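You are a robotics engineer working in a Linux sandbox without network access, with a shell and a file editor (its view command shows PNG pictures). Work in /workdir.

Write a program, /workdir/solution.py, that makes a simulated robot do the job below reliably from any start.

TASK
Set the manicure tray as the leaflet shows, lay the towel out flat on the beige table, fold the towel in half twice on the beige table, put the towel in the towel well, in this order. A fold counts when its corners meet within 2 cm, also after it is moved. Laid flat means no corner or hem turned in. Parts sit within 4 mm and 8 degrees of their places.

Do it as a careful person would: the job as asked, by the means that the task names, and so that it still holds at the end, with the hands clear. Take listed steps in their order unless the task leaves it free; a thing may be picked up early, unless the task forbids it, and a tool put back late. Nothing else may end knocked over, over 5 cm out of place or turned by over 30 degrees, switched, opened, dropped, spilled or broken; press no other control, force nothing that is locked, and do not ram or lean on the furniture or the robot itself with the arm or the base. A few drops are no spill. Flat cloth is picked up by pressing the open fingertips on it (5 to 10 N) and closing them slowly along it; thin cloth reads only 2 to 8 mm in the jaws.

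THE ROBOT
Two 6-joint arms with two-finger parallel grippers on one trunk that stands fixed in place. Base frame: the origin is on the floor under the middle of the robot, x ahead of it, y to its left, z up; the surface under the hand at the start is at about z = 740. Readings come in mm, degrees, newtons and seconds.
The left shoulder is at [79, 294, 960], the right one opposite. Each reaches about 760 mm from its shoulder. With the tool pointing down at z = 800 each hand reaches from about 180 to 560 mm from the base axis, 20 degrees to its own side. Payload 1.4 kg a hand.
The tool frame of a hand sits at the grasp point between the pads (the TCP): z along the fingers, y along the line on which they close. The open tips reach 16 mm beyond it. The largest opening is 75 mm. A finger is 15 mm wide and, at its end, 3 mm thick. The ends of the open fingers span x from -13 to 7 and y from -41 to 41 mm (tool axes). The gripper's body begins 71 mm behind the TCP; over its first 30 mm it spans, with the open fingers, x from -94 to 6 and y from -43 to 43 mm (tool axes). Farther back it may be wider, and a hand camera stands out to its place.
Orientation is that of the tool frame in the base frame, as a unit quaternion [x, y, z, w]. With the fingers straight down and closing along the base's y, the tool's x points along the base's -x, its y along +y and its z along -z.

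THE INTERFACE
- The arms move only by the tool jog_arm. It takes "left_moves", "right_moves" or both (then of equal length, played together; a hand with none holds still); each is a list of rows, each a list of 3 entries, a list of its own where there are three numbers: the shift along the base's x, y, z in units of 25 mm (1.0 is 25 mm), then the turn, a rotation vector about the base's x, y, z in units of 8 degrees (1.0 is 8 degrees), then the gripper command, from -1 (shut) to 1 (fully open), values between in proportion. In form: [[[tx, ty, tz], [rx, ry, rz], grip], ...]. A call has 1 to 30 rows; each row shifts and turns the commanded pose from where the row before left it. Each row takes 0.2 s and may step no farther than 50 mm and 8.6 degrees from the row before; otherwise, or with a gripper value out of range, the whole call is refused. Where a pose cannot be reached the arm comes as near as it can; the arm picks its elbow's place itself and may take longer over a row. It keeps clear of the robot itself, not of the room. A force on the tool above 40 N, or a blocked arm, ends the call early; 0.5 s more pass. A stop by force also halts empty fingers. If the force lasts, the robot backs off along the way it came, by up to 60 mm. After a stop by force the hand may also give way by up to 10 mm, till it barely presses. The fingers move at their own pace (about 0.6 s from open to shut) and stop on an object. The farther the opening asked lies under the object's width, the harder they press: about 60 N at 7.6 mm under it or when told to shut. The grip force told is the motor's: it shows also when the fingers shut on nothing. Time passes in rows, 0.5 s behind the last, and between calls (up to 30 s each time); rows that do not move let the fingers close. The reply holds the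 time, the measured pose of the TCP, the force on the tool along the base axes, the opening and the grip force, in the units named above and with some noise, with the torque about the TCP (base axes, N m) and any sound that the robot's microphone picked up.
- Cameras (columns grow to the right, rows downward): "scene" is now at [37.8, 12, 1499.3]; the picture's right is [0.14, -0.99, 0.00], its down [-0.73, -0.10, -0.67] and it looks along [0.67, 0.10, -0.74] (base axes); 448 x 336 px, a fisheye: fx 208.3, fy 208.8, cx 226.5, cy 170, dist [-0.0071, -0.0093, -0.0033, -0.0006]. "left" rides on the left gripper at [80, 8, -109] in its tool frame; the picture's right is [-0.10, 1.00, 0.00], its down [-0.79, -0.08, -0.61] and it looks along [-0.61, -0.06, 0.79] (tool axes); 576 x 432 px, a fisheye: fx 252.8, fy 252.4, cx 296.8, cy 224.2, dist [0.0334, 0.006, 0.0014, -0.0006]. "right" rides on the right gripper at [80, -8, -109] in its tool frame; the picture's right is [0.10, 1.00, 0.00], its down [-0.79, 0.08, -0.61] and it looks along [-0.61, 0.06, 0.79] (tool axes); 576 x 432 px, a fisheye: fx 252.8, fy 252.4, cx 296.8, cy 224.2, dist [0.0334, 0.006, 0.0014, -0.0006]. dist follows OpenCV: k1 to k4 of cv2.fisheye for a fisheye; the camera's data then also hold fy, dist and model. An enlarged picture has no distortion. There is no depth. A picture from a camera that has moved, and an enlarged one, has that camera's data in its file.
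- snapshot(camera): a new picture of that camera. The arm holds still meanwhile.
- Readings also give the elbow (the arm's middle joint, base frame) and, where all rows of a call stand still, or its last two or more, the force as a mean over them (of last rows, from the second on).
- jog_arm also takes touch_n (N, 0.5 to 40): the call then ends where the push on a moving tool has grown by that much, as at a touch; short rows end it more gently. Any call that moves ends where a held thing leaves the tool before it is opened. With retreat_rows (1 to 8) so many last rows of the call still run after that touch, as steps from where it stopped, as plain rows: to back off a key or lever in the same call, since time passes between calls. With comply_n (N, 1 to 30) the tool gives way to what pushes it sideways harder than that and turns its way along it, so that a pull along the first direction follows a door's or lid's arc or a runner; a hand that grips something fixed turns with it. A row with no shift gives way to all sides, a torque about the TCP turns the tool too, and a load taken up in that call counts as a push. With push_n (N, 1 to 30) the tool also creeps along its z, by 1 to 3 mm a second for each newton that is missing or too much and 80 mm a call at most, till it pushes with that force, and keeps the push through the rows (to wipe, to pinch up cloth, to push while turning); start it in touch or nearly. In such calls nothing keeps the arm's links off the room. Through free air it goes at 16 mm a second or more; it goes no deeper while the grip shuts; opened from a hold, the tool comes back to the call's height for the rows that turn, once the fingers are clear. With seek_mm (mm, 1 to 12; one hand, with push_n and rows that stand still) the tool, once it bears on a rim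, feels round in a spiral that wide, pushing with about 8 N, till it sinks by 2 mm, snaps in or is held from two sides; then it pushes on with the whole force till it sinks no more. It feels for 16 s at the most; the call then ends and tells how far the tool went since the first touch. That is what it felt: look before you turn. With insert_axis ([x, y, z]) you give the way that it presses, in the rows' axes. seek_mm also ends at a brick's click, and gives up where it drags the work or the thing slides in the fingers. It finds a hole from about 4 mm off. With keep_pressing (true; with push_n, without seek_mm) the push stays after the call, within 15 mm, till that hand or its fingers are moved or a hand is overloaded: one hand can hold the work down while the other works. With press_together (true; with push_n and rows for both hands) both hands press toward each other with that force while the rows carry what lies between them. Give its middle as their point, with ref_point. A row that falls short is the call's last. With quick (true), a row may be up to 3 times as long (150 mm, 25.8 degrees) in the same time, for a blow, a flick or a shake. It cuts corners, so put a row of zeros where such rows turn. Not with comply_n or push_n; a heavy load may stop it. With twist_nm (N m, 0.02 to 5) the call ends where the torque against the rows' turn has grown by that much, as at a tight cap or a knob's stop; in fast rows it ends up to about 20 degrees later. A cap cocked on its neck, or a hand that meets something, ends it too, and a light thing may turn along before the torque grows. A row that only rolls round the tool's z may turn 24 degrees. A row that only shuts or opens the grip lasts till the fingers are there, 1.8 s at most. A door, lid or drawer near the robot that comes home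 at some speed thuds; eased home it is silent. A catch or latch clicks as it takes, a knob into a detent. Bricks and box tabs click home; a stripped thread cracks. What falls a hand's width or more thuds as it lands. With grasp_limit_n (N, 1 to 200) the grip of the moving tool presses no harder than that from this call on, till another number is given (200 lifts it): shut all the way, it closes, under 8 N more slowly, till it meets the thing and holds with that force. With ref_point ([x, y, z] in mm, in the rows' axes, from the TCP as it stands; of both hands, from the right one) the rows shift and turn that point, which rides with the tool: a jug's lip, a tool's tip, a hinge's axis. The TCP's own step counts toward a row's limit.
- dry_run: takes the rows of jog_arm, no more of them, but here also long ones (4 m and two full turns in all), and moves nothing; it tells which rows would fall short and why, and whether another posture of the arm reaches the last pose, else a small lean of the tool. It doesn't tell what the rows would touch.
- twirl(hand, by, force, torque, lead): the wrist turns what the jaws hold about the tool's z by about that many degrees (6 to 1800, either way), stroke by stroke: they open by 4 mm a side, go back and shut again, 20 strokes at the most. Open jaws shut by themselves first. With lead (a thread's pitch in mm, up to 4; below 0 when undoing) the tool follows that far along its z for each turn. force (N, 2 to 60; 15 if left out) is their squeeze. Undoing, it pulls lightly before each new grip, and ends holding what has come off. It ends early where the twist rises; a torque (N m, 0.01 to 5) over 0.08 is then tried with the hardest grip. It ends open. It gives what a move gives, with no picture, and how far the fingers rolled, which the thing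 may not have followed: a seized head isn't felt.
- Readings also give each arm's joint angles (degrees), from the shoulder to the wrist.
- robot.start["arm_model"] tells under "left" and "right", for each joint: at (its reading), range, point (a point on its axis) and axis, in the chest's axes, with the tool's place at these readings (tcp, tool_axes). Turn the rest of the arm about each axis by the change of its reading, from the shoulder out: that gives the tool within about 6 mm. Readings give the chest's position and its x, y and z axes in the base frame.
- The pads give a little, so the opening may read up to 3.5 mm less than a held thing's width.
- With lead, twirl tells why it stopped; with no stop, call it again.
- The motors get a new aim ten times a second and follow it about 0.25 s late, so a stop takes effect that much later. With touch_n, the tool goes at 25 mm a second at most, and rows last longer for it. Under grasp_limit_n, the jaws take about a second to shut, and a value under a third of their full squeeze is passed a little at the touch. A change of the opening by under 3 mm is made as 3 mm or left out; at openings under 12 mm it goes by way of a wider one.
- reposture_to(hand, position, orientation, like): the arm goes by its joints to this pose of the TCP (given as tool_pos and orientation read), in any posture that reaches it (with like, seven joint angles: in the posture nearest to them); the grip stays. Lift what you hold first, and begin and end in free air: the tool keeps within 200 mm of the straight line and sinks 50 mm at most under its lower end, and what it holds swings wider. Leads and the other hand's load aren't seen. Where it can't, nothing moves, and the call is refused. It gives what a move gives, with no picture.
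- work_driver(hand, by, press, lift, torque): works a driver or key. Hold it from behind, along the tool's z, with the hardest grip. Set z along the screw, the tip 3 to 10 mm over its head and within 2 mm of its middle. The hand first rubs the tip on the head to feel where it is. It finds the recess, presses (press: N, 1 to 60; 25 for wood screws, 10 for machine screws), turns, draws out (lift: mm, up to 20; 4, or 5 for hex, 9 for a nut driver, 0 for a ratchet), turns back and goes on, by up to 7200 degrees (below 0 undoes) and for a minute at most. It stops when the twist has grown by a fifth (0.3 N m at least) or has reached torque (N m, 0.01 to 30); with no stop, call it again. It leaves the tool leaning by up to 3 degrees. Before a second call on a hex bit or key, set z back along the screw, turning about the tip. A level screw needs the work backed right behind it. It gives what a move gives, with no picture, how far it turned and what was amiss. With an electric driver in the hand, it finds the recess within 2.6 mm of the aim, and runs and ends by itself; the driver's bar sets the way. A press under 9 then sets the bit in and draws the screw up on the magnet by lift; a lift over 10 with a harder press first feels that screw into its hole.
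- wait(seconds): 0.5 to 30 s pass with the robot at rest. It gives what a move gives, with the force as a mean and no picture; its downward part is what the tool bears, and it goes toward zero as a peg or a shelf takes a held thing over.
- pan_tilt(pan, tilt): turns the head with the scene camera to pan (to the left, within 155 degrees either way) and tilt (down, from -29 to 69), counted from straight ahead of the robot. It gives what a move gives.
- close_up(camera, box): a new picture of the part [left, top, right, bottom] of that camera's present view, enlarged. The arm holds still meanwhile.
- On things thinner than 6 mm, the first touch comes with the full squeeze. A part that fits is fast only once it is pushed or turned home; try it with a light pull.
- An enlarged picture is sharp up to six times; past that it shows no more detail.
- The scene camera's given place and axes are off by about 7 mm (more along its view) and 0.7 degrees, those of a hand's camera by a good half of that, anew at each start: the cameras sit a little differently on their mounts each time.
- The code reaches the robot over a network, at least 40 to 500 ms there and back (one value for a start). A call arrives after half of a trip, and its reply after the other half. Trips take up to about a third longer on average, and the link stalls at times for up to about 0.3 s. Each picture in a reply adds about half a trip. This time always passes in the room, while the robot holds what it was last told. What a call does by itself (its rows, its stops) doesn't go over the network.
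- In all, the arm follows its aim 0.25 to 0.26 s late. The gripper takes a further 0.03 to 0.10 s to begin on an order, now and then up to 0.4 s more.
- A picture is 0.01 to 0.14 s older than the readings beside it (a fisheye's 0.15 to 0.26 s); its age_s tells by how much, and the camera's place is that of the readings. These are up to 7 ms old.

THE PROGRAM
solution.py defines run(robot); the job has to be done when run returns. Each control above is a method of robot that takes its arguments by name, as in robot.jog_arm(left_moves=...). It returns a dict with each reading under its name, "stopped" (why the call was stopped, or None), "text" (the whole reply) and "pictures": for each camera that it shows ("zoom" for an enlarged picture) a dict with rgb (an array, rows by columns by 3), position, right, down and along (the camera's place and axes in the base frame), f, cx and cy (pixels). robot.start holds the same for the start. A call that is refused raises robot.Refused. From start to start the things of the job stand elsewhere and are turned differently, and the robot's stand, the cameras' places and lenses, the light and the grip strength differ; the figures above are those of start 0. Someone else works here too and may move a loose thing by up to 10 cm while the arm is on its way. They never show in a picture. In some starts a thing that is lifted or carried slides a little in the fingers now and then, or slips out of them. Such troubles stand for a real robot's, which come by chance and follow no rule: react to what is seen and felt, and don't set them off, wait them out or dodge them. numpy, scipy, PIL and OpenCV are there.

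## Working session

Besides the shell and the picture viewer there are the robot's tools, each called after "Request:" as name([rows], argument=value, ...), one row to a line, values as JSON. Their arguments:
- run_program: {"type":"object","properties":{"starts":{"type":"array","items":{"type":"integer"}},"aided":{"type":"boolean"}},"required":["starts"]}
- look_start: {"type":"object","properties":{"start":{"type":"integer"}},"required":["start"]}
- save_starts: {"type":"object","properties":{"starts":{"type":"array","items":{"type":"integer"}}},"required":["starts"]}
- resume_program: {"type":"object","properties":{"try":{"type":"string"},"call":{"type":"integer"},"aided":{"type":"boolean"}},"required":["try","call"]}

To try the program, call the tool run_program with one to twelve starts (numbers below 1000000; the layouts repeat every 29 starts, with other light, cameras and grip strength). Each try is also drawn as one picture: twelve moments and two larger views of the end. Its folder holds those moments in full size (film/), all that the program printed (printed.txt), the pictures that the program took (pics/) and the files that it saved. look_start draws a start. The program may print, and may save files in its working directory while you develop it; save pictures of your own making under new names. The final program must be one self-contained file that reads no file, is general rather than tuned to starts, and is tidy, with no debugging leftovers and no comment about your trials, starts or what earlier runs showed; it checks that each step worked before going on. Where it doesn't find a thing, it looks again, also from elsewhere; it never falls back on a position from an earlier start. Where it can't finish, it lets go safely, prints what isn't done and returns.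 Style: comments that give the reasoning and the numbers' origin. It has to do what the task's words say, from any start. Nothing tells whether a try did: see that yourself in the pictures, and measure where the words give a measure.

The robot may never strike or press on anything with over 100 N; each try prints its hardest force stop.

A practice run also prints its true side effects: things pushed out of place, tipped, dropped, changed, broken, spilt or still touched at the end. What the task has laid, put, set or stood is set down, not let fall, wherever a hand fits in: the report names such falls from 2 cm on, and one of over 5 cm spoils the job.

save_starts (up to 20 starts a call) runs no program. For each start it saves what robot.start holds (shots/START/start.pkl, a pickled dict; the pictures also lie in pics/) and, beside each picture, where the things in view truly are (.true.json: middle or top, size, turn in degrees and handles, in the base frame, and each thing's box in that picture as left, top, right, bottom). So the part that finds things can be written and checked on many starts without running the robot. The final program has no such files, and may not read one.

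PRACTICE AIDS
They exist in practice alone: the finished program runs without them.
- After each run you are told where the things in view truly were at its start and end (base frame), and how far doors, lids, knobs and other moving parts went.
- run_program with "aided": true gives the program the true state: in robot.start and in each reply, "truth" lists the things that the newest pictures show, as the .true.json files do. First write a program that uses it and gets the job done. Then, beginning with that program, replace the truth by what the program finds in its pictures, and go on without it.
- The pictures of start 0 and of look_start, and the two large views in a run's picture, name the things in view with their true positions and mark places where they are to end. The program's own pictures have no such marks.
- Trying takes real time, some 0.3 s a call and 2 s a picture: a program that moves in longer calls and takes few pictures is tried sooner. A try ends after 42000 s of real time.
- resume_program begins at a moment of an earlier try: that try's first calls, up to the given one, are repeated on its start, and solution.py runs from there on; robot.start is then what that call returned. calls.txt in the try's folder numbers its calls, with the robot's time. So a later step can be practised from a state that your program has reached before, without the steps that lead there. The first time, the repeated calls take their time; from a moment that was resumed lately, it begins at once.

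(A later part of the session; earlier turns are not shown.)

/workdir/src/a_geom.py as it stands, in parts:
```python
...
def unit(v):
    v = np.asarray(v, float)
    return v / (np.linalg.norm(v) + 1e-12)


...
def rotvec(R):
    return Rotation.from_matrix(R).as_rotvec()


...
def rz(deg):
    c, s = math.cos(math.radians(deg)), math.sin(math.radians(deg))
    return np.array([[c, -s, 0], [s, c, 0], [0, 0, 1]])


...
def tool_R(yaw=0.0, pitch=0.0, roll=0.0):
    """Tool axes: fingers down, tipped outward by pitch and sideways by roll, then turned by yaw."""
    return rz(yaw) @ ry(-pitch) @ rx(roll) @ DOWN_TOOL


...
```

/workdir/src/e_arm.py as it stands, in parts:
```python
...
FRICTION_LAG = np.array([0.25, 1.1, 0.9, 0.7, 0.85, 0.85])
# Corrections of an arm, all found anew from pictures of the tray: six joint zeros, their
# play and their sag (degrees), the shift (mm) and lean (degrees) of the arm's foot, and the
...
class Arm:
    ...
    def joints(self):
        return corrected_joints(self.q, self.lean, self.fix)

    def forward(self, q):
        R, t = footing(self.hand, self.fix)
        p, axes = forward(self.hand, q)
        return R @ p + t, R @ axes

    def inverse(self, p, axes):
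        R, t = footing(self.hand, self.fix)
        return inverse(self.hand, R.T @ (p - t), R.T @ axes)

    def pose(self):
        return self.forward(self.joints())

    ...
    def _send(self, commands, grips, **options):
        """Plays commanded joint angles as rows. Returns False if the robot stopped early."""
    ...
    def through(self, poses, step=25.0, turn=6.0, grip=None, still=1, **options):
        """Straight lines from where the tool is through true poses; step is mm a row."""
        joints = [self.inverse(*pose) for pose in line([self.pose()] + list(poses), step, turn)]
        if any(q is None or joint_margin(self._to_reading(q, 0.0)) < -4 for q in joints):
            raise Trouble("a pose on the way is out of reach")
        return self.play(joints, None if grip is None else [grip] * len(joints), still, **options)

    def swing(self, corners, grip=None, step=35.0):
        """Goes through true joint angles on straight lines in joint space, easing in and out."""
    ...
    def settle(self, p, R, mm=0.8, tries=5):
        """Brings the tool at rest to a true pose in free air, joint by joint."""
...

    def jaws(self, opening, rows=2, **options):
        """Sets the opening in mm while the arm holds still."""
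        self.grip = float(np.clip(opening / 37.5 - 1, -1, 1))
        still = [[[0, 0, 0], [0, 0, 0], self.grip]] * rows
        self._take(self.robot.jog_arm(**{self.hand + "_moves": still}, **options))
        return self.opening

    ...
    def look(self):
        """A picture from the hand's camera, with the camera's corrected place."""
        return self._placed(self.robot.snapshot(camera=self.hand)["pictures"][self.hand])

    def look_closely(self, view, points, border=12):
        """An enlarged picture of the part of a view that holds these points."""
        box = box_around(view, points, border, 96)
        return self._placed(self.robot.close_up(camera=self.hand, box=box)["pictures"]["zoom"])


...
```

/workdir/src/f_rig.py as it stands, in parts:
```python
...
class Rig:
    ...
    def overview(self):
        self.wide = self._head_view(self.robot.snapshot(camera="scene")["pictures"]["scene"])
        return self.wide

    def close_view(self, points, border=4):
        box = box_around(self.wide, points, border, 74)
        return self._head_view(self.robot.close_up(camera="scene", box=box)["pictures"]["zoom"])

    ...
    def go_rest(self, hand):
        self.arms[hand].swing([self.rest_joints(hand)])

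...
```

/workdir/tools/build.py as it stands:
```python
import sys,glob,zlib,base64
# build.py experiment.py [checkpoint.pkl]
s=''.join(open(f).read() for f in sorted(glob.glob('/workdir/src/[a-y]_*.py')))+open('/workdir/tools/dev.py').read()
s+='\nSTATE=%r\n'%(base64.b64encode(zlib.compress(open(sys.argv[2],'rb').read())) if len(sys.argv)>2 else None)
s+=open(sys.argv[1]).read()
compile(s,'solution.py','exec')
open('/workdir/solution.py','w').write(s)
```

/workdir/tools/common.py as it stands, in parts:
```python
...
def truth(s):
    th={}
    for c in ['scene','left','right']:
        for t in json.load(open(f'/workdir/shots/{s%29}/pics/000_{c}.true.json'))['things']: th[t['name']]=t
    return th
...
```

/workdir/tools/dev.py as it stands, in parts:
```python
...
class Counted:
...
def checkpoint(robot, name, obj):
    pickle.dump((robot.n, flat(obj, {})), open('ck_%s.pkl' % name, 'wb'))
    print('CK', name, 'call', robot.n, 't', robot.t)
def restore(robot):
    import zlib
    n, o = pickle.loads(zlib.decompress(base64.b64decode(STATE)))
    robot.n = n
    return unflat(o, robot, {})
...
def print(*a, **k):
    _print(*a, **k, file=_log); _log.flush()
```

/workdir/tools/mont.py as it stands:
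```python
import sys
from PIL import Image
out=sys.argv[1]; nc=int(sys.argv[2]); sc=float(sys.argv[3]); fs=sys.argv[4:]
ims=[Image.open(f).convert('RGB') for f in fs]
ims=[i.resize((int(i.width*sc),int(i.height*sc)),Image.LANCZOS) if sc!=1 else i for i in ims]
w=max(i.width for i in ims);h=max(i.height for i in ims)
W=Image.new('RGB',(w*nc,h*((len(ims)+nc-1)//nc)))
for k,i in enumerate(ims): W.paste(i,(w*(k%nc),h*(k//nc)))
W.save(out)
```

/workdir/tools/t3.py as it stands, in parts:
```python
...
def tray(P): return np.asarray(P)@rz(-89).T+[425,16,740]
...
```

View /workdir/v/m.png

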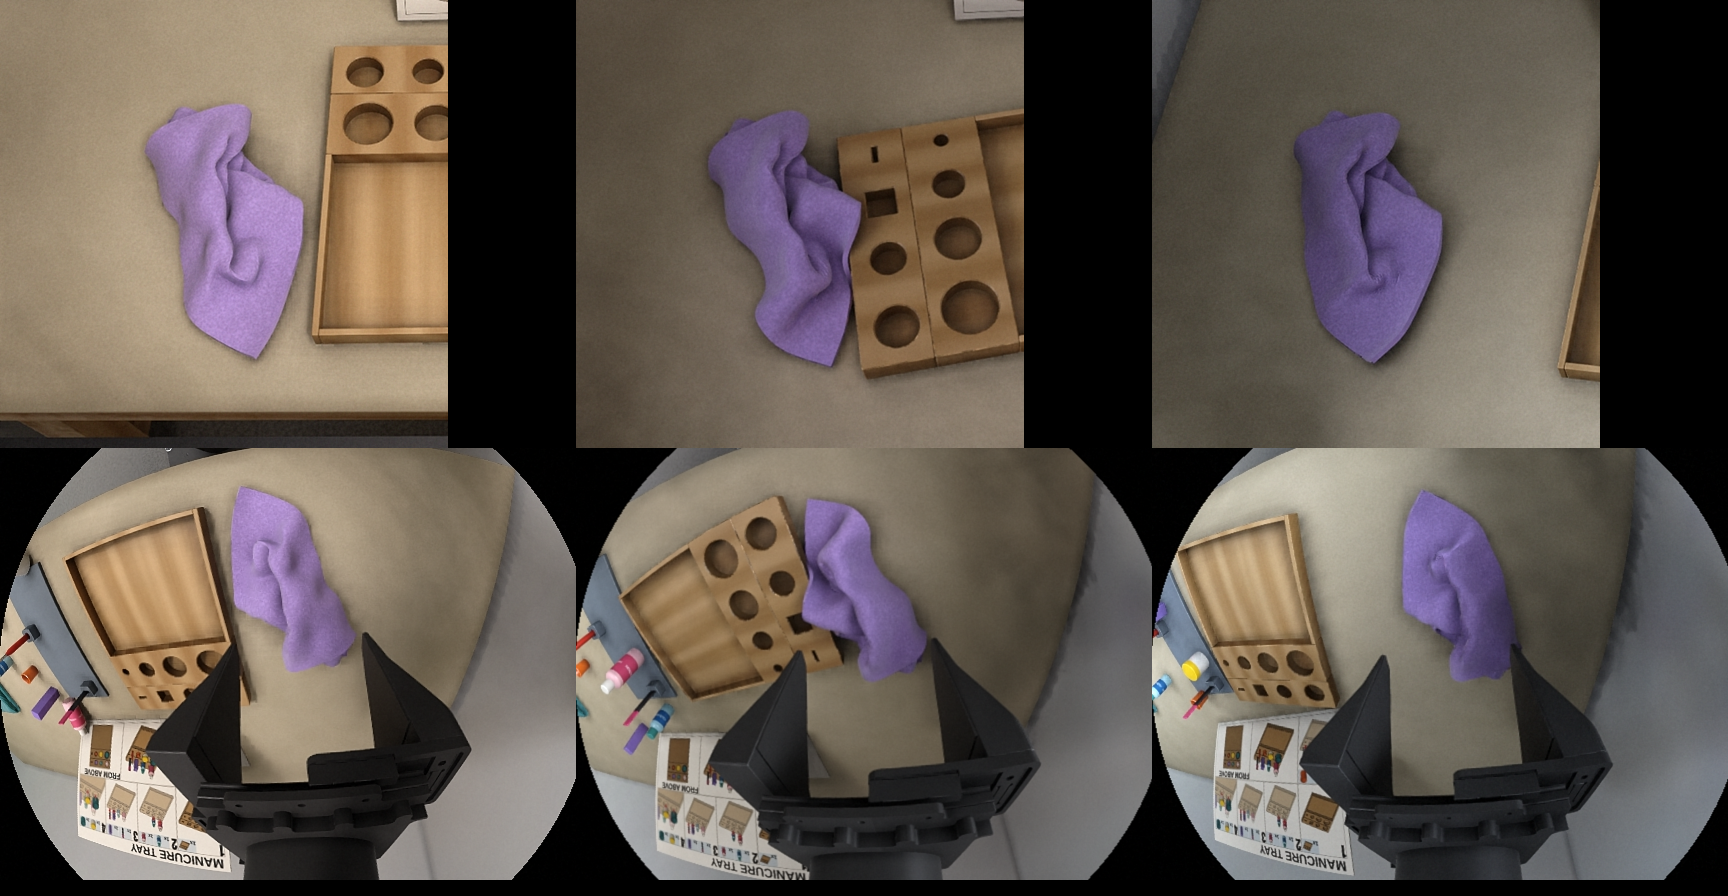

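```bash
cd /workdir && cat >> src/e_arm.py <<'EOF'
EOF
python - <<'EOF'
s=open('/workdir/src/e_arm.py').read()
s=s.replace('''    def jaws(self, opening''','''    def pressing(self, force):
        """How far each joint's command must run ahead to push with this force at the fingertips."""
        q = self.joints()
        tips = [p + R[:, 2] * TIP for p, R in (forward(self.hand, q + d) for d in np.vstack([np.zeros(6), 0.01 * np.eye(6)]))]
        torque = (np.array(tips[1:]) - tips[0]) @ np.asarray(force, float) / math.radians(0.01) / 1000
        return np.degrees(torque / STIFFNESS)

    def jaws(self, opening''')
s=s.replace("# Corrections of an arm,","STIFFNESS = np.array([80.0, 80.0, 80.0, 10.0, 10.0, 10.0])     # N m per radian\nTIP = 16.0\n# Corrections of an arm,")
open('/workdir/src/e_arm.py','w').write(s)
EOF
cat > exp8.py <<'EOF'
def show(robot,rig,tag):
    rig.overview(); t=robot.truth['towel']; print(tag,'call',robot.n,np.array(t['own_corners']).astype(int).tolist(),t['lies_open'],t['top_z'])
def mine(rig,robot,p):
    t=robot.truth['manicure tray']; return rz(rig.tray[2]-t['yaw'])@(np.array(p,float)-[t['centre'][0],t['centre'][1],0])+[rig.tray[0],rig.tray[1],0]
def run(robot):
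    robot=Counted(robot); rig=restore(robot); a=rig.arms['left']; rig.overview()
    c=mine(rig,robot,robot.truth['towel']['own_corners'][2]); print(c)
    # stiffness test on the bare table
    R=tool_R(0,0); p=np.array([330,370,800.])
    a.swing([a.inverse(p+[0,-40,100],R)],grip=0.0); a.through([(p,R)]); print('settle',a.settle(p,R))
    for z in (770,762,758,756,754,750,746,742,738):
        a.through([(np.r_[p[:2],z],R)],step=4,still=3); print(z,a.pose()[0],np.degrees(rotvec(a.pose()[1]@R.T)),'F',a.force,'lag',np.round(a.lag,2).tolist(),robot.last['left_wrist_torque'])
    a.through([(p,R)])
    print([k for k in robot.last])
    g=np.r_[c[:2]+25*unit([1,.45]),800]; R=tool_R(24,-10)
    a.through([(p+[0,0,60],R),(g+[0,0,60],R),(g,R)]); print('settle',a.settle(g,R)); a.look()
    a.through([(np.r_[g[:2],757],R)],step=6,still=2); print(a.pose()[0],a.force)
    base=a.q+a.lag; d=a.pressing([0,0,-7]); print('d',d)
    a._send([base+d*.5,base+d,base+d,base+d],[0]*4); print(a.pose()[0],a.force); a.look()
    a._send([base+d]*12,np.r_[np.linspace(0,-1,9),-1,-1,-1]); print(a.pose()[0],a.force,a.opening); a.look()
    a.through([(g+[0,0,30],R)],step=8); print(a.opening); a.look(); show(robot,rig,'up')
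    rig.close_view(np.array([[200,50,740],[600,450,740.]]))
    R2=tool_R(0,40)
    a.through([(np.array([380,220,1000.]),tool_R(0,20)),(np.array([430,200,1130.]),R2)],step=15,still=4); print(a.opening,a.force); a.look(); show(robot,rig,'hang')
    b=rig.arms['right']; b.swing([b.inverse(np.array([330,-100,1000.]),tool_R(55,50))]); b.look()
    checkpoint(robot,'hang',rig)
EOF
python tools/build.py exp8.py runs/011_start0/ck_cal.pkl
```

```text
(no output)
```

Request:
resume_program(try="011_start0", call=82, aided=true)

```text
start 0: the program ran to its end; ended at 183 s after 38 calls; force stops 0; side effects: set towel is still touched; picture: runs/012_start0/film.png
truly, at the start (base frame, mm): manicure tray middle [425.0, 16.0, 752.0], turned -89.0 degrees; hand lotion bottle middle [605.0, -326.0, 768.0], turned -117.0 degrees; cleanser bottle middle [430.0, -504.0, 782.0], turned 74.0 degrees; shine block middle [542.0, -382.0, 782.0], turned 152.0 degrees; salon file middle [522.0, -215.0, 805.0], turned -90.0 degrees; soaking cup middle [308.0, -430.0, 761.0], turned -95.0 degrees; cuticle cream jar middle [244.0, -225.0, 766.0], turned -176.0 degrees; dappen pot middle [470.0, -406.0, 758.0], turned 161.0 degrees; cuticle pusher middle [375.0, -295.0, 806.0], turned -90.0 degrees; towel middle [410.0, 228.0, 764.0], its own corners [[500.0, 294.0, 744.0], [417.0, 238.0, 743.0], [254.0, 177.0, 750.0], [454.0, 303.0, 762.0]], 28% lying open; beige table top [627.0, -390.0, 740.0], turned -90.0 degrees; towel well top [363.0, 15.0, 746.0], turned -89.0 degrees; manicure board middle [410.0, -255.0, 754.0], turned -90.0 degrees
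truly, at the end (base frame, mm): manicure tray middle [425.0, 16.0, 752.0], turned -89.0 degrees; hand lotion bottle middle [605.0, -326.0, 768.0], turned -117.0 degrees; shine block middle [542.0, -382.0, 782.0], turned 152.0 degrees; salon file middle [522.0, -215.0, 805.0], turned -90.0 degrees; soaking cup middle [308.0, -430.0, 761.0], turned -95.0 degrees; cuticle cream jar middle [244.0, -225.0, 766.0], turned -176.0 degrees; dappen pot middle [470.0, -406.0, 758.0], turned 161.0 degrees; towel middle [485.0, 210.0, 1070.0], its own corners [[526.0, 195.0, 906.0], [460.0, 205.0, 921.0], [418.0, 207.0, 1105.0], [508.0, 249.0, 1081.0]], 14% lying open; beige table top [627.0, -390.0, 740.0], turned -90.0 degrees; towel well top [363.0, 15.0, 746.0], turned -89.0 degrees; manicure board middle [410.0, -255.0, 754.0], turned -90.0 degrees; manicure tray leaflet middle [731.0, -136.0, 873.0], turned -88.0 degrees
```

```bash
cd /workdir; cut -c1-420 runs/012_start0/log.txt; ls runs/012_start0/pics/*.png; python tools/mont.py v/m.png 4 0.8 $(ls runs/012_start0/pics/*.png | tail -9)
```

```text
[256.3 174.3 750. ]
settle 0.6480617333760677
770 [330.  370.5 770.8] [ 0.  -0.1  0.1] F [0.6 0.2 2.4] lag [-0.26, 1.07, 0.65, -0.58, 0.13, -0.18] [-0.02, 0.05, 0.03]
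762 [330.1 370.5 762. ] [ 0.  -0.1  0.1] F [0.3 0.4 2.5] lag [-0.25, 0.95, 0.61, -0.42, 0.13, -0.19] [0.0, 0.07, 0.03]
758 [330.8 370.5 758.8] [ 0.  -0.2  0.1] F [0.2 0.8 2.4] lag [-0.24, 1.06, 0.72, -0.52, 0.16, -0.21] [-0.04, 0.01, 0.0]
756 [330.2 370.6 756.5] [ 0.1 -0.1 -0. ] F [0.9 0.5 3.7] lag [-0.25, 1.01, 0.65, -0.52, 0.13, -0.08] [0.01, -0.04, -0.02]
754 [330.2 370.8 756.4] [ 0.2 -0.1  0.1] F [1.2 0.3 5.6] lag [-0.23, 1.35, 0.7, -0.87, 0.02, 0.64] [0.03, -0.04, -0.04]
750 [330.2 370.7 756.2] [ 0.1 -0.2 -0. ] F [-0.7  0.2  9.3] lag [-0.27, 2.05, 0.75, -1.56, -0.68, -0.57] [0.1, -0.05, 0.08]
746 [330.1 370.7 756. ] [ 0.1 -0.2  0.1] F [-1.8  0.1 12.8] lag [-0.29, 2.72, 0.83, -2.31, -0.68, 0.7] [0.09, -0.13, -0.03]
742 [330.3 370.5 755.8] [ 0.1 -0.1  0.1] F [-2.7  0.2 15.8] lag [-0.23, 3.27, 1.09, -3.23, -0.71, 0.64] [0.03, -0.19, -0.05]
738 [330.3 370.5 755.6] [ 0.1 -0.1  0.1] F [-3.2 -0.1 19.5] lag [-0.23, 3.95, 1.16, -3.97, -0.71, 0.64] [0.0, -0.28, -0.01]
['stopped', 'text', 'time_s', 'left_tool_pos', 'left_orientation', 'left_contact_force', 'left_wrist_torque', 'left_opening', 'left_gripper_force', 'left_joint angles', 'left_elbow', 'right_tool_pos', 'right_orientation', 'right_contact_force', 'right_wrist_torque', 'right_opening', 'right_gripper_force', 'right_joint angles', 'right_elbow', "left joints allow a turn about the tool's z of", 'chest position', 'chest a
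settle 0.7431000200548904
[277.9 185.2 759.9] [2.2 0.  5.7]
d [ 0.   1.1  0.4 -2.9  2.   0. ]
[278.4 185.6 759. ] [ 1.3  0.7 11.4]
[278.5 185.6 758.9] [-0.   0.5 12.3] 5.6
5.5
up call 114 [[500, 294, 745], [417, 238, 743], [255, 178, 820], [434, 299, 761]] 0.23 856.0
5.4 [-4.5  2.5 -6. ]
hang call 118 [[529, 197, 906], [463, 206, 920], [418, 207, 1105], [509, 250, 1081]] 0.14 1206.0
CK hang call 120 t 182.6
runs/012_start0/pics/100_scene.png
runs/012_start0/pics/101_scene.png
runs/012_start0/pics/128_left.png
runs/012_start0/pics/132_left.png
runs/012_start0/pics/135_left.png
runs/012_start0/pics/137_left.png
runs/012_start0/pics/138_scene.png
runs/012_start0/pics/139_zoom.png
runs/012_start0/pics/141_left.png
runs/012_start0/pics/142_scene.png
runs/012_start0/pics/144_right.png
```

View /workdir/v/m.png

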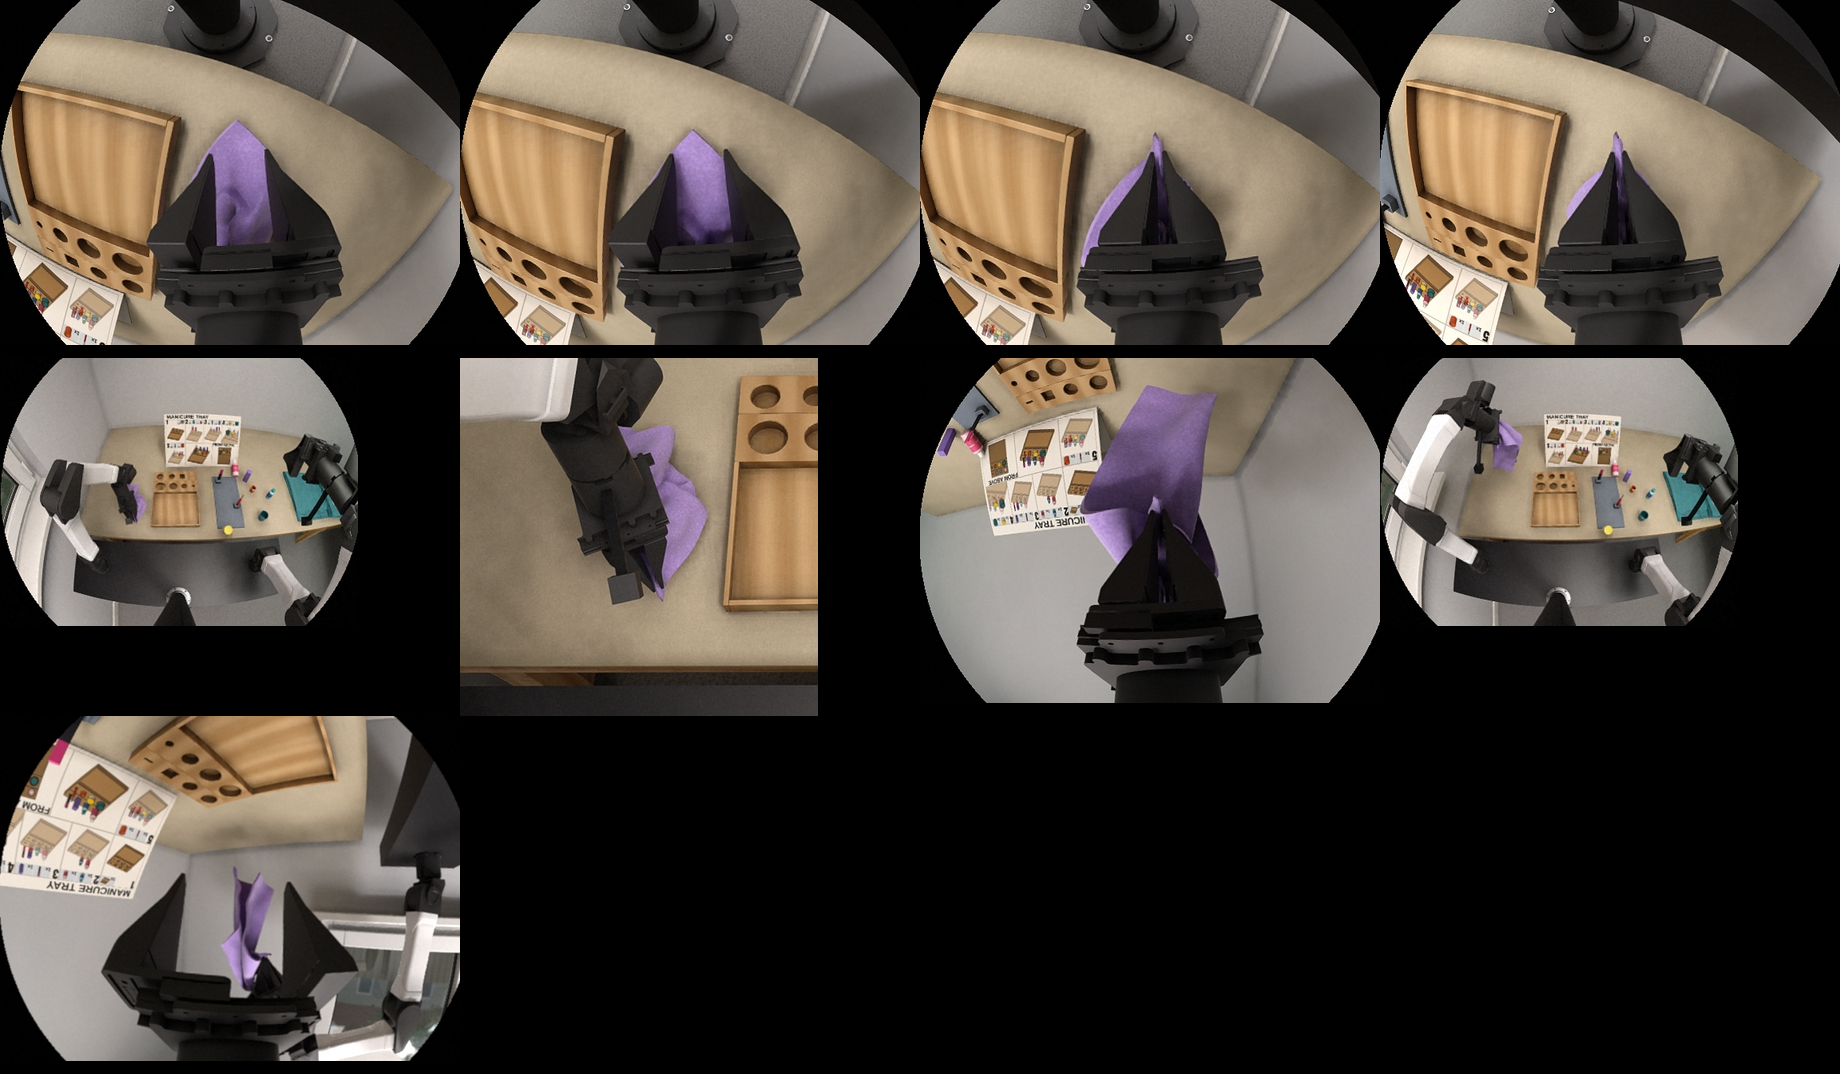

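```bash
cd /workdir && cat > tools/devcloth.py <<'EOF'
def show(robot,rig,tag,zoom=True):
    rig.overview(); t=robot.truth['towel']; c=np.array(t['own_corners'])
    if zoom:
        m=np.array(t['centre'],float); rig.close_view(m+np.array([[-200,-200,0],[200,200,0],[-200,200,0],[200,-200,0]]))
    print(tag,'call',robot.n,'t',robot.t,c.astype(int).tolist(),'open',t['lies_open'],'top',t['top_z'],'sides',np.linalg.norm(c-np.roll(c,-1,0),axis=1).astype(int))
    return np.array([mine(rig,robot,p) for p in c])
def mine(rig,robot,p):
    t=robot.truth['manicure tray']; return rz(rig.tray[2]-t['yaw'])@(np.array(p,float)-[t['centre'][0],t['centre'][1],0])+[rig.tray[0],rig.tray[1],0]
def P(*a): return np.array(a,float)
def pinch(a,xy,R,opening=38,force=5,z=757):
    g=np.r_[xy[:2],z+40]; g0=opening/37.5-1
    a.through([(g+[0,0,50],R),(g,R)],grip=g0); a.settle(g,R,mm=2,tries=2)
    a.through([(np.r_[g[:2],z],R)],step=8,still=1)
    base=a.q+a.lag; d=a.pressing([0,0,-force])
    a._send([base+d*.5,base+d,base+d]+[base+d]*10,[g0]*3+list(np.linspace(g0,-1,8))+[-1,-1]); print('pinch',a.pose()[0],a.force,a.opening)
EOF
cat > exp9.py <<'EOF'
def run(robot):
    robot=Counted(robot); rig=restore(robot); a=rig.arms['left']; b=rig.arms['right']
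    v=b.look(); b.look_closely(v,np.array([[400,200,880],[560,200,1200.]]))
    a.through([(P(400,240,1000),tool_R(0,0))],step=20,still=3); show(robot,rig,'hang0')
    v=b.look(); b.look_closely(v,np.array([[330,240,740],[540,240,1100.]]))
    a.through([(P(520,300,960),tool_R(0,5)),(P(500,300,900),tool_R(0,0)),(P(260,300,775),tool_R(0,-10))],step=15,still=3); show(robot,rig,'laid')
    a.jaws(50); a.through([(P(260,300,860),tool_R(0,-10))]); rig.go_rest('left'); show(robot,rig,'free')
    checkpoint(robot,'free',rig)
EOF
cat > b.sh <<'EOF'
#!/bin/bash
# b.sh exp.py [ck]
cd /workdir; cat tools/devcloth.py $1 > /tmp/e.py; python tools/build.py /tmp/e.py $2
EOF
cat > s.sh <<'EOF'
#!/bin/bash
# s.sh [pattern] [n] [cols] [scale]: log and montage of the latest run
cd /workdir; d=$(ls -d runs/* | tail -1); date; cut -c1-300 $d/log.txt | tail -${L:-60}; tail -5 $d/printed.txt; python tools/mont.py v/m.png ${3:-4} ${4:-0.8} $(ls $d/pics/*${1:-zoom}*.png | tail -${2:-8})
EOF
chmod +x b.sh s.sh; ./b.sh exp9.py runs/012_start0/ck_hang.pkl
```

```text
(no output)
```

Request:
resume_program(try="012_start0", call=120, aided=true)

```text
start 0: the program crashed; ended at 186 s after 7 calls; force stops 0; side effects: set towel is still touched; picture: runs/013_start0/film.png
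truly, at the start (base frame, mm): manicure tray middle [425.0, 16.0, 752.0], turned -89.0 degrees; hand lotion bottle middle [605.0, -326.0, 768.0], turned -117.0 degrees; cleanser bottle middle [430.0, -504.0, 782.0], turned 74.0 degrees; shine block middle [542.0, -382.0, 782.0], turned 152.0 degrees; salon file middle [522.0, -215.0, 805.0], turned -90.0 degrees; soaking cup middle [308.0, -430.0, 761.0], turned -95.0 degrees; cuticle cream jar middle [244.0, -225.0, 766.0], turned -176.0 degrees; dappen pot middle [470.0, -406.0, 758.0], turned 161.0 degrees; cuticle pusher middle [375.0, -295.0, 806.0], turned -90.0 degrees; towel middle [410.0, 228.0, 764.0], its own corners [[500.0, 294.0, 744.0], [417.0, 238.0, 743.0], [254.0, 177.0, 750.0], [454.0, 303.0, 762.0]], 28% lying open; beige table top [627.0, -390.0, 740.0], turned -90.0 degrees; towel well top [363.0, 15.0, 746.0], turned -89.0 degrees; manicure board middle [410.0, -255.0, 754.0], turned -90.0 degrees
truly, at the end (base frame, mm): manicure tray middle [425.0, 16.0, 752.0], turned -89.0 degrees; hand lotion bottle middle [605.0, -326.0, 768.0], turned -117.0 degrees; salon file middle [522.0, -215.0, 805.0], turned -90.0 degrees; soaking cup middle [308.0, -430.0, 761.0], turned -95.0 degrees; cuticle cream jar middle [244.0, -225.0, 766.0], turned -176.0 degrees; towel middle [472.0, 247.0, 909.0], its own corners [[509.0, 247.0, 743.0], [465.0, 229.0, 759.0], [378.0, 243.0, 994.0], [498.0, 296.0, 917.0]], 15% lying open; towel well top [363.0, 15.0, 746.0], turned -89.0 degrees; manicure board middle [410.0, -255.0, 754.0], turned -90.0 degrees; manicure tray leaflet middle [731.0, -136.0, 873.0], turned -88.0 degrees
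Traceback (most recent call last):
  File "solution.py", line 862, in run
    a.through([(P(520,300,960),tool_R(0,5)),(P(500,300,900),tool_R(0,0)),(P(260,300,775),tool_R(0,-10))],step=15,still=3); show(robot,rig,'laid')
    ~~~~~~~~~^^^^^^^^^^^^^^^^^^^^^^^^^^^^^^^^^^^^^^^^^^^^^^^^^^^^^^^^^^^^^^^^^^^^^^^^^^^^^^^^^^^^^^^^^^^^^^^^^^^^^^^^^^^^
  File "solution.py", line 511, in through
    raise Trouble("a pose on the way is out of reach")
<run_path>.Trouble: a pose on the way is out of reach
```

```bash
cd /workdir && ./s.sh
```

```text
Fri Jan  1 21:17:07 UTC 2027
hang0 call 125 t 185.0 [[509, 248, 743], [451, 235, 760], [378, 243, 994], [503, 296, 917]] open 0.16 top 1047.0 sides [ 61 245 156 180]
    a.through([(P(520,300,960),tool_R(0,5)),(P(500,300,900),tool_R(0,0)),(P(260,300,775),tool_R(0,-10))],step=15,still=3); show(robot,rig,'laid')
    ~~~~~~~~~^^^^^^^^^^^^^^^^^^^^^^^^^^^^^^^^^^^^^^^^^^^^^^^^^^^^^^^^^^^^^^^^^^^^^^^^^^^^^^^^^^^^^^^^^^^^^^^^^^^^^^^^^^^^
  File "solution.py", line 511, in through
    raise Trouble("a pose on the way is out of reach")
<run_path>.Trouble: a pose on the way is out of reach
```

View /workdir/v/m.png

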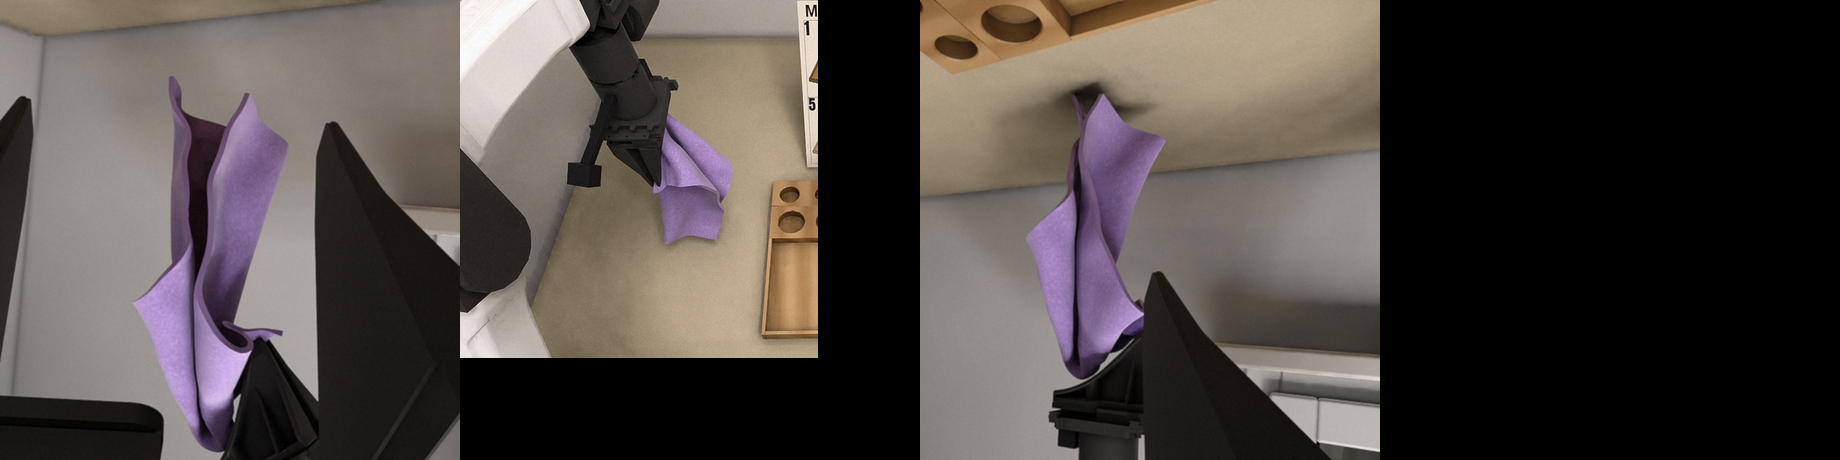

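```bash
cd /workdir && cat > exp9.py <<'EOF'
def run(robot):
    robot=Counted(robot); rig=restore(robot); a=rig.arms['left']; b=rig.arms['right']
    c=show(robot,rig,'start')
    R=tool_R(24,22); g=c[2]+22*unit([1,.45,0])
    a.swing([a.inverse(np.r_[g[:2]+[30,0],880],tool_R(0,10))])
    pinch(a,g,R); a.look()
    a.through([(np.r_[g[:2]+[20,10],830],R),(P(400,260,1000),tool_R(0,22)),(P(440,260,1140),tool_R(0,40))],step=20,still=5); show(robot,rig,'hang')
    b.swing([b.inverse(P(330,-100,1050),tool_R(55,75))]); v=b.look(); b.look_closely(v,np.array([[370,260,740],[520,260,1200.]]))
    a.through([(P(560,310,1080),tool_R(0,40)),(P(520,310,1000),tool_R(0,30)),(P(420,310,860),tool_R(0,22)),(P(270,310,770),tool_R(0,15))],step=15,still=3); show(robot,rig,'laid')
    a.jaws(50); a.through([(P(270,310,860),tool_R(0,0))]); rig.go_rest('left'); show(robot,rig,'free')
    checkpoint(robot,'free',rig)
EOF
./b.sh exp9.py runs/011_start0/ck_cal.pkl
```

```text
(no output)
```

Request:
resume_program(try="011_start0", call=82, aided=true)

```text
start 0: the program ran to its end; ended at 148 s after 24 calls; force stops 0; side effects: none; picture: runs/014_start0/film.png
truly, at the start (base frame, mm): manicure tray middle [425.0, 16.0, 752.0], turned -89.0 degrees; hand lotion bottle middle [605.0, -326.0, 768.0], turned -117.0 degrees; cleanser bottle middle [430.0, -504.0, 782.0], turned 74.0 degrees; shine block middle [542.0, -382.0, 782.0], turned 152.0 degrees; salon file middle [522.0, -215.0, 805.0], turned -90.0 degrees; soaking cup middle [308.0, -430.0, 761.0], turned -95.0 degrees; cuticle cream jar middle [244.0, -225.0, 766.0], turned -176.0 degrees; dappen pot middle [470.0, -406.0, 758.0], turned 161.0 degrees; cuticle pusher middle [375.0, -295.0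, 806.0], turned -90.0 degrees; towel middle [410.0, 228.0, 764.0], its own corners [[500.0, 294.0, 744.0], [417.0, 238.0, 743.0], [254.0, 177.0, 750.0], [454.0, 303.0, 762.0]], 28% lying open; beige table top [627.0, -390.0, 740.0], turned -90.0 degrees; towel well top [363.0, 15.0, 746.0], turned -89.0 degrees; manicure board middle [410.0, -255.0, 754.0], turned -90.0 degrees
truly, at the end (base frame, mm): manicure tray middle [425.0, 16.0, 752.0], turned -89.0 degrees; salon file middle [522.0, -215.0, 805.0], turned -90.0 degrees; soaking cup middle [308.0, -430.0, 761.0], turned -95.0 degrees; cuticle cream jar middle [244.0, -225.0, 766.0], turned -176.0 degrees; towel middle [410.0, 228.0, 764.0], its own corners [[500.0, 294.0, 744.0], [417.0, 238.0, 743.0], [254.0, 177.0, 750.0], [454.0, 303.0, 762.0]], 28% lying open; beige table top [627.0, -390.0, 740.0], turned -90.0 degrees; towel well top [363.0, 15.0, 746.0], turned -89.0 degrees; manicure board middle [410.0, -255.0, 754.0], turned -90.0 degrees; manicure tray leaflet middle [731.0, -136.0, 873.0], turned -88.0 degrees
```

```bash
cd /workdir && ./s.sh
```

```text
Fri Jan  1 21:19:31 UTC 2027
start call 84 t 120.4 [[500, 294, 744], [417, 238, 743], [254, 177, 750], [454, 303, 762]] open 0.28 top 810.0 sides [100 174 236  50]
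pinch [268.8 191.9 791.9] [-1.2 -1.8  1.2] 38.0
hang call 94 t 136.8 [[500, 294, 744], [417, 238, 743], [254, 177, 750], [454, 303, 762]] open 0.28 top 810.0 sides [100 174 236  50]
laid call 101 t 144.5 [[500, 294, 744], [417, 238, 743], [254, 177, 750], [454, 303, 762]] open 0.28 top 810.0 sides [100 174 236  50]
free call 106 t 147.9 [[500, 294, 744], [417, 238, 743], [254, 177, 750], [454, 303, 762]] open 0.28 top 810.0 sides [100 174 236  50]
CK free call 106 t 147.9
```

View /workdir/v/m.png

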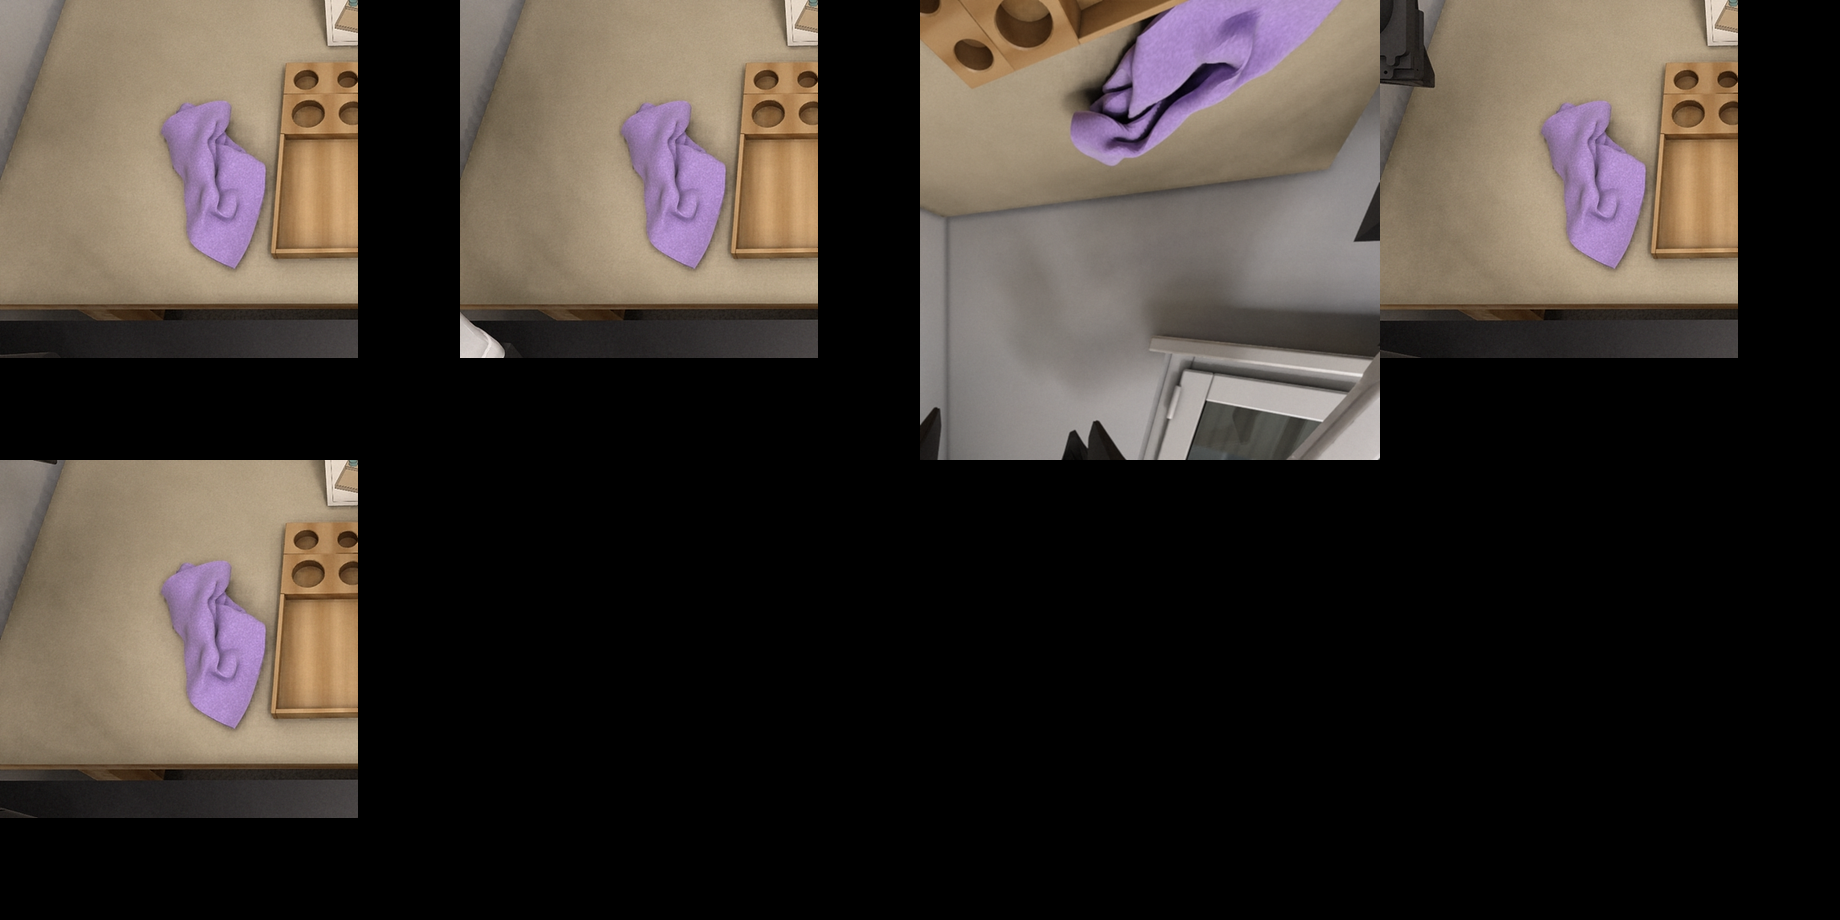

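```bash
cd /workdir && tail -25 runs/014_start0/calls.txt | cut -c1-260; ls runs/014_start0/pics; cat runs/014_start0/pics/*left.json | head -50 | tr -d '\n ' | cut -c1-600
```

```text
82 120.4 s snapshot
83 120.5 s snapshot
84 120.7 s close_up
85 124.5 s jog_arm
86 126.7 s jog_arm
87 127.5 s jog_arm
88 128.5 s jog_arm
89 129.5 s jog_arm
90 130.5 s jog_arm
91 130.6 s snapshot
92 136.8 s jog_arm
93 136.9 s snapshot
94 137.0 s close_up
95 140.1 s jog_arm
96 140.1 s snapshot
97 140.3 s close_up
98 141.1 s jog_arm
99 144.5 s jog_arm
100 144.6 s snapshot
101 144.7 s close_up
102 146.2 s jog_arm
103 147.2 s jog_arm
104 147.9 s jog_arm
105 148.0 s snapshot
106 148.1 s close_up
101_scene.json
101_scene.png
102_scene.json
102_scene.png
103_zoom.json
103_zoom.png
111_left.json
111_left.png
114_scene.json
114_scene.png
115_zoom.json
115_zoom.png
117_right.json
117_right.png
118_zoom.json
118_zoom.png
122_scene.json
122_scene.png
123_zoom.json
123_zoom.png
127_scene.json
127_scene.png
128_zoom.json
128_zoom.png
{"position":[161.9,158.9,868.9],"right":[-0.2927,0.951,0.1001],"down":[0.5596,0.0855,0.8243],"along":[0.7753,0.2973,-0.5572],"f":252.8,"cx":296.8,"cy":224.2,"fy":252.4,"dist":[0.0334,0.006,0.0014,-0.0006],"model":"fisheye","age_s":0.252}
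```

```bash
cd /workdir && cat > exp10.py <<'EOF'
def run(robot):
    robot=Counted(robot); rig=restore(robot); a=rig.arms['left']; b=rig.arms['right']
    a.swing([a.inverse(P(380,250,880),tool_R(0,10))])
    def dry(poses):
        rows=[]; last=a.command
        for p,R in poses:
            rows.append([((p-last[0])/25).tolist(),(np.degrees(rotvec(R@last[1].T))/8).tolist(),1.0]); last=(p,R)
        return robot.dry_run(left_moves=rows)
    r=dry([(P(380,200,760),tool_R(24,22))]+[(P(x,200,760),tool_R(24,22)) for x in range(360,200,-10)]); print({k:v for k,v in r.items() if k!='text'}); print(r['text'])
    import re
    for y in (120,200,300,400):
      for yaw,pitch,roll in ((0,0,0),(0,20,0),(0,-20,0),(0,40,0),(0,0,90),(0,0,-90),(0,-20,90)):
        R=tool_R(0,pitch)@rz(roll)
        r=dry([(P(380,y,760),R)]+[(P(x,y,760),R) for x in range(360,130,-10)]); print(y,yaw,pitch,roll,r['text'][:200])
    R=tool_R(24,22)
    a.through([(P(340,190,800),R),(P(270,190,760),R),(P(270,190,900),R)]); print(robot.last['text'])
EOF
./b.sh exp10.py runs/011_start0/ck_cal.pkl
```

```text
(no output)
```

Request:
resume_program(try="011_start0", call=82, aided=true)

```text
start 0: the program ran to its end; ended at 129 s after 31 calls; force stops 0; side effects: none; picture: runs/015_start0/film.png
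truly, at the start (base frame, mm): manicure tray middle [425.0, 16.0, 752.0], turned -89.0 degrees; hand lotion bottle middle [605.0, -326.0, 768.0], turned -117.0 degrees; cleanser bottle middle [430.0, -504.0, 782.0], turned 74.0 degrees; shine block middle [542.0, -382.0, 782.0], turned 152.0 degrees; salon file middle [522.0, -215.0, 805.0], turned -90.0 degrees; soaking cup middle [308.0, -430.0, 761.0], turned -95.0 degrees; cuticle cream jar middle [244.0, -225.0, 766.0], turned -176.0 degrees; dappen pot middle [470.0, -406.0, 758.0], turned 161.0 degrees; cuticle pusher middle [375.0, -295.0, 806.0], turned -90.0 degrees; towel middle [410.0, 228.0, 764.0], its own corners [[500.0, 294.0, 744.0], [417.0, 238.0, 743.0], [254.0, 177.0, 750.0], [454.0, 303.0, 762.0]], 28% lying open; beige table top [627.0, -390.0, 740.0], turned -90.0 degrees; towel well top [363.0, 15.0, 746.0], turned -89.0 degrees; manicure board middle [410.0, -255.0, 754.0], turned -90.0 degrees
truly, at the end (base frame, mm): manicure tray middle [425.0, 16.0, 752.0], turned -89.0 degrees; hand lotion bottle middle [605.0, -326.0, 768.0], turned -117.0 degrees; cleanser bottle middle [430.0, -504.0, 782.0], turned 74.0 degrees; shine block middle [542.0, -382.0, 782.0], turned 152.0 degrees; salon file middle [522.0, -215.0, 805.0], turned -90.0 degrees; soaking cup middle [308.0, -430.0, 761.0], turned -95.0 degrees; cuticle cream jar middle [244.0, -225.0, 766.0], turned -176.0 degrees; dappen pot middle [470.0, -406.0, 758.0], turned 161.0 degrees; towel middle [410.0, 228.0, 764.0], its own corners [[500.0, 294.0, 744.0], [417.0, 238.0, 743.0], [254.0, 177.0, 750.0], [454.0, 303.0, 762.0]], 28% lying open; beige table top [627.0, -390.0, 740.0], turned -90.0 degrees; towel well top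 [363.0, 15.0, 746.0], turned -89.0 degrees
```

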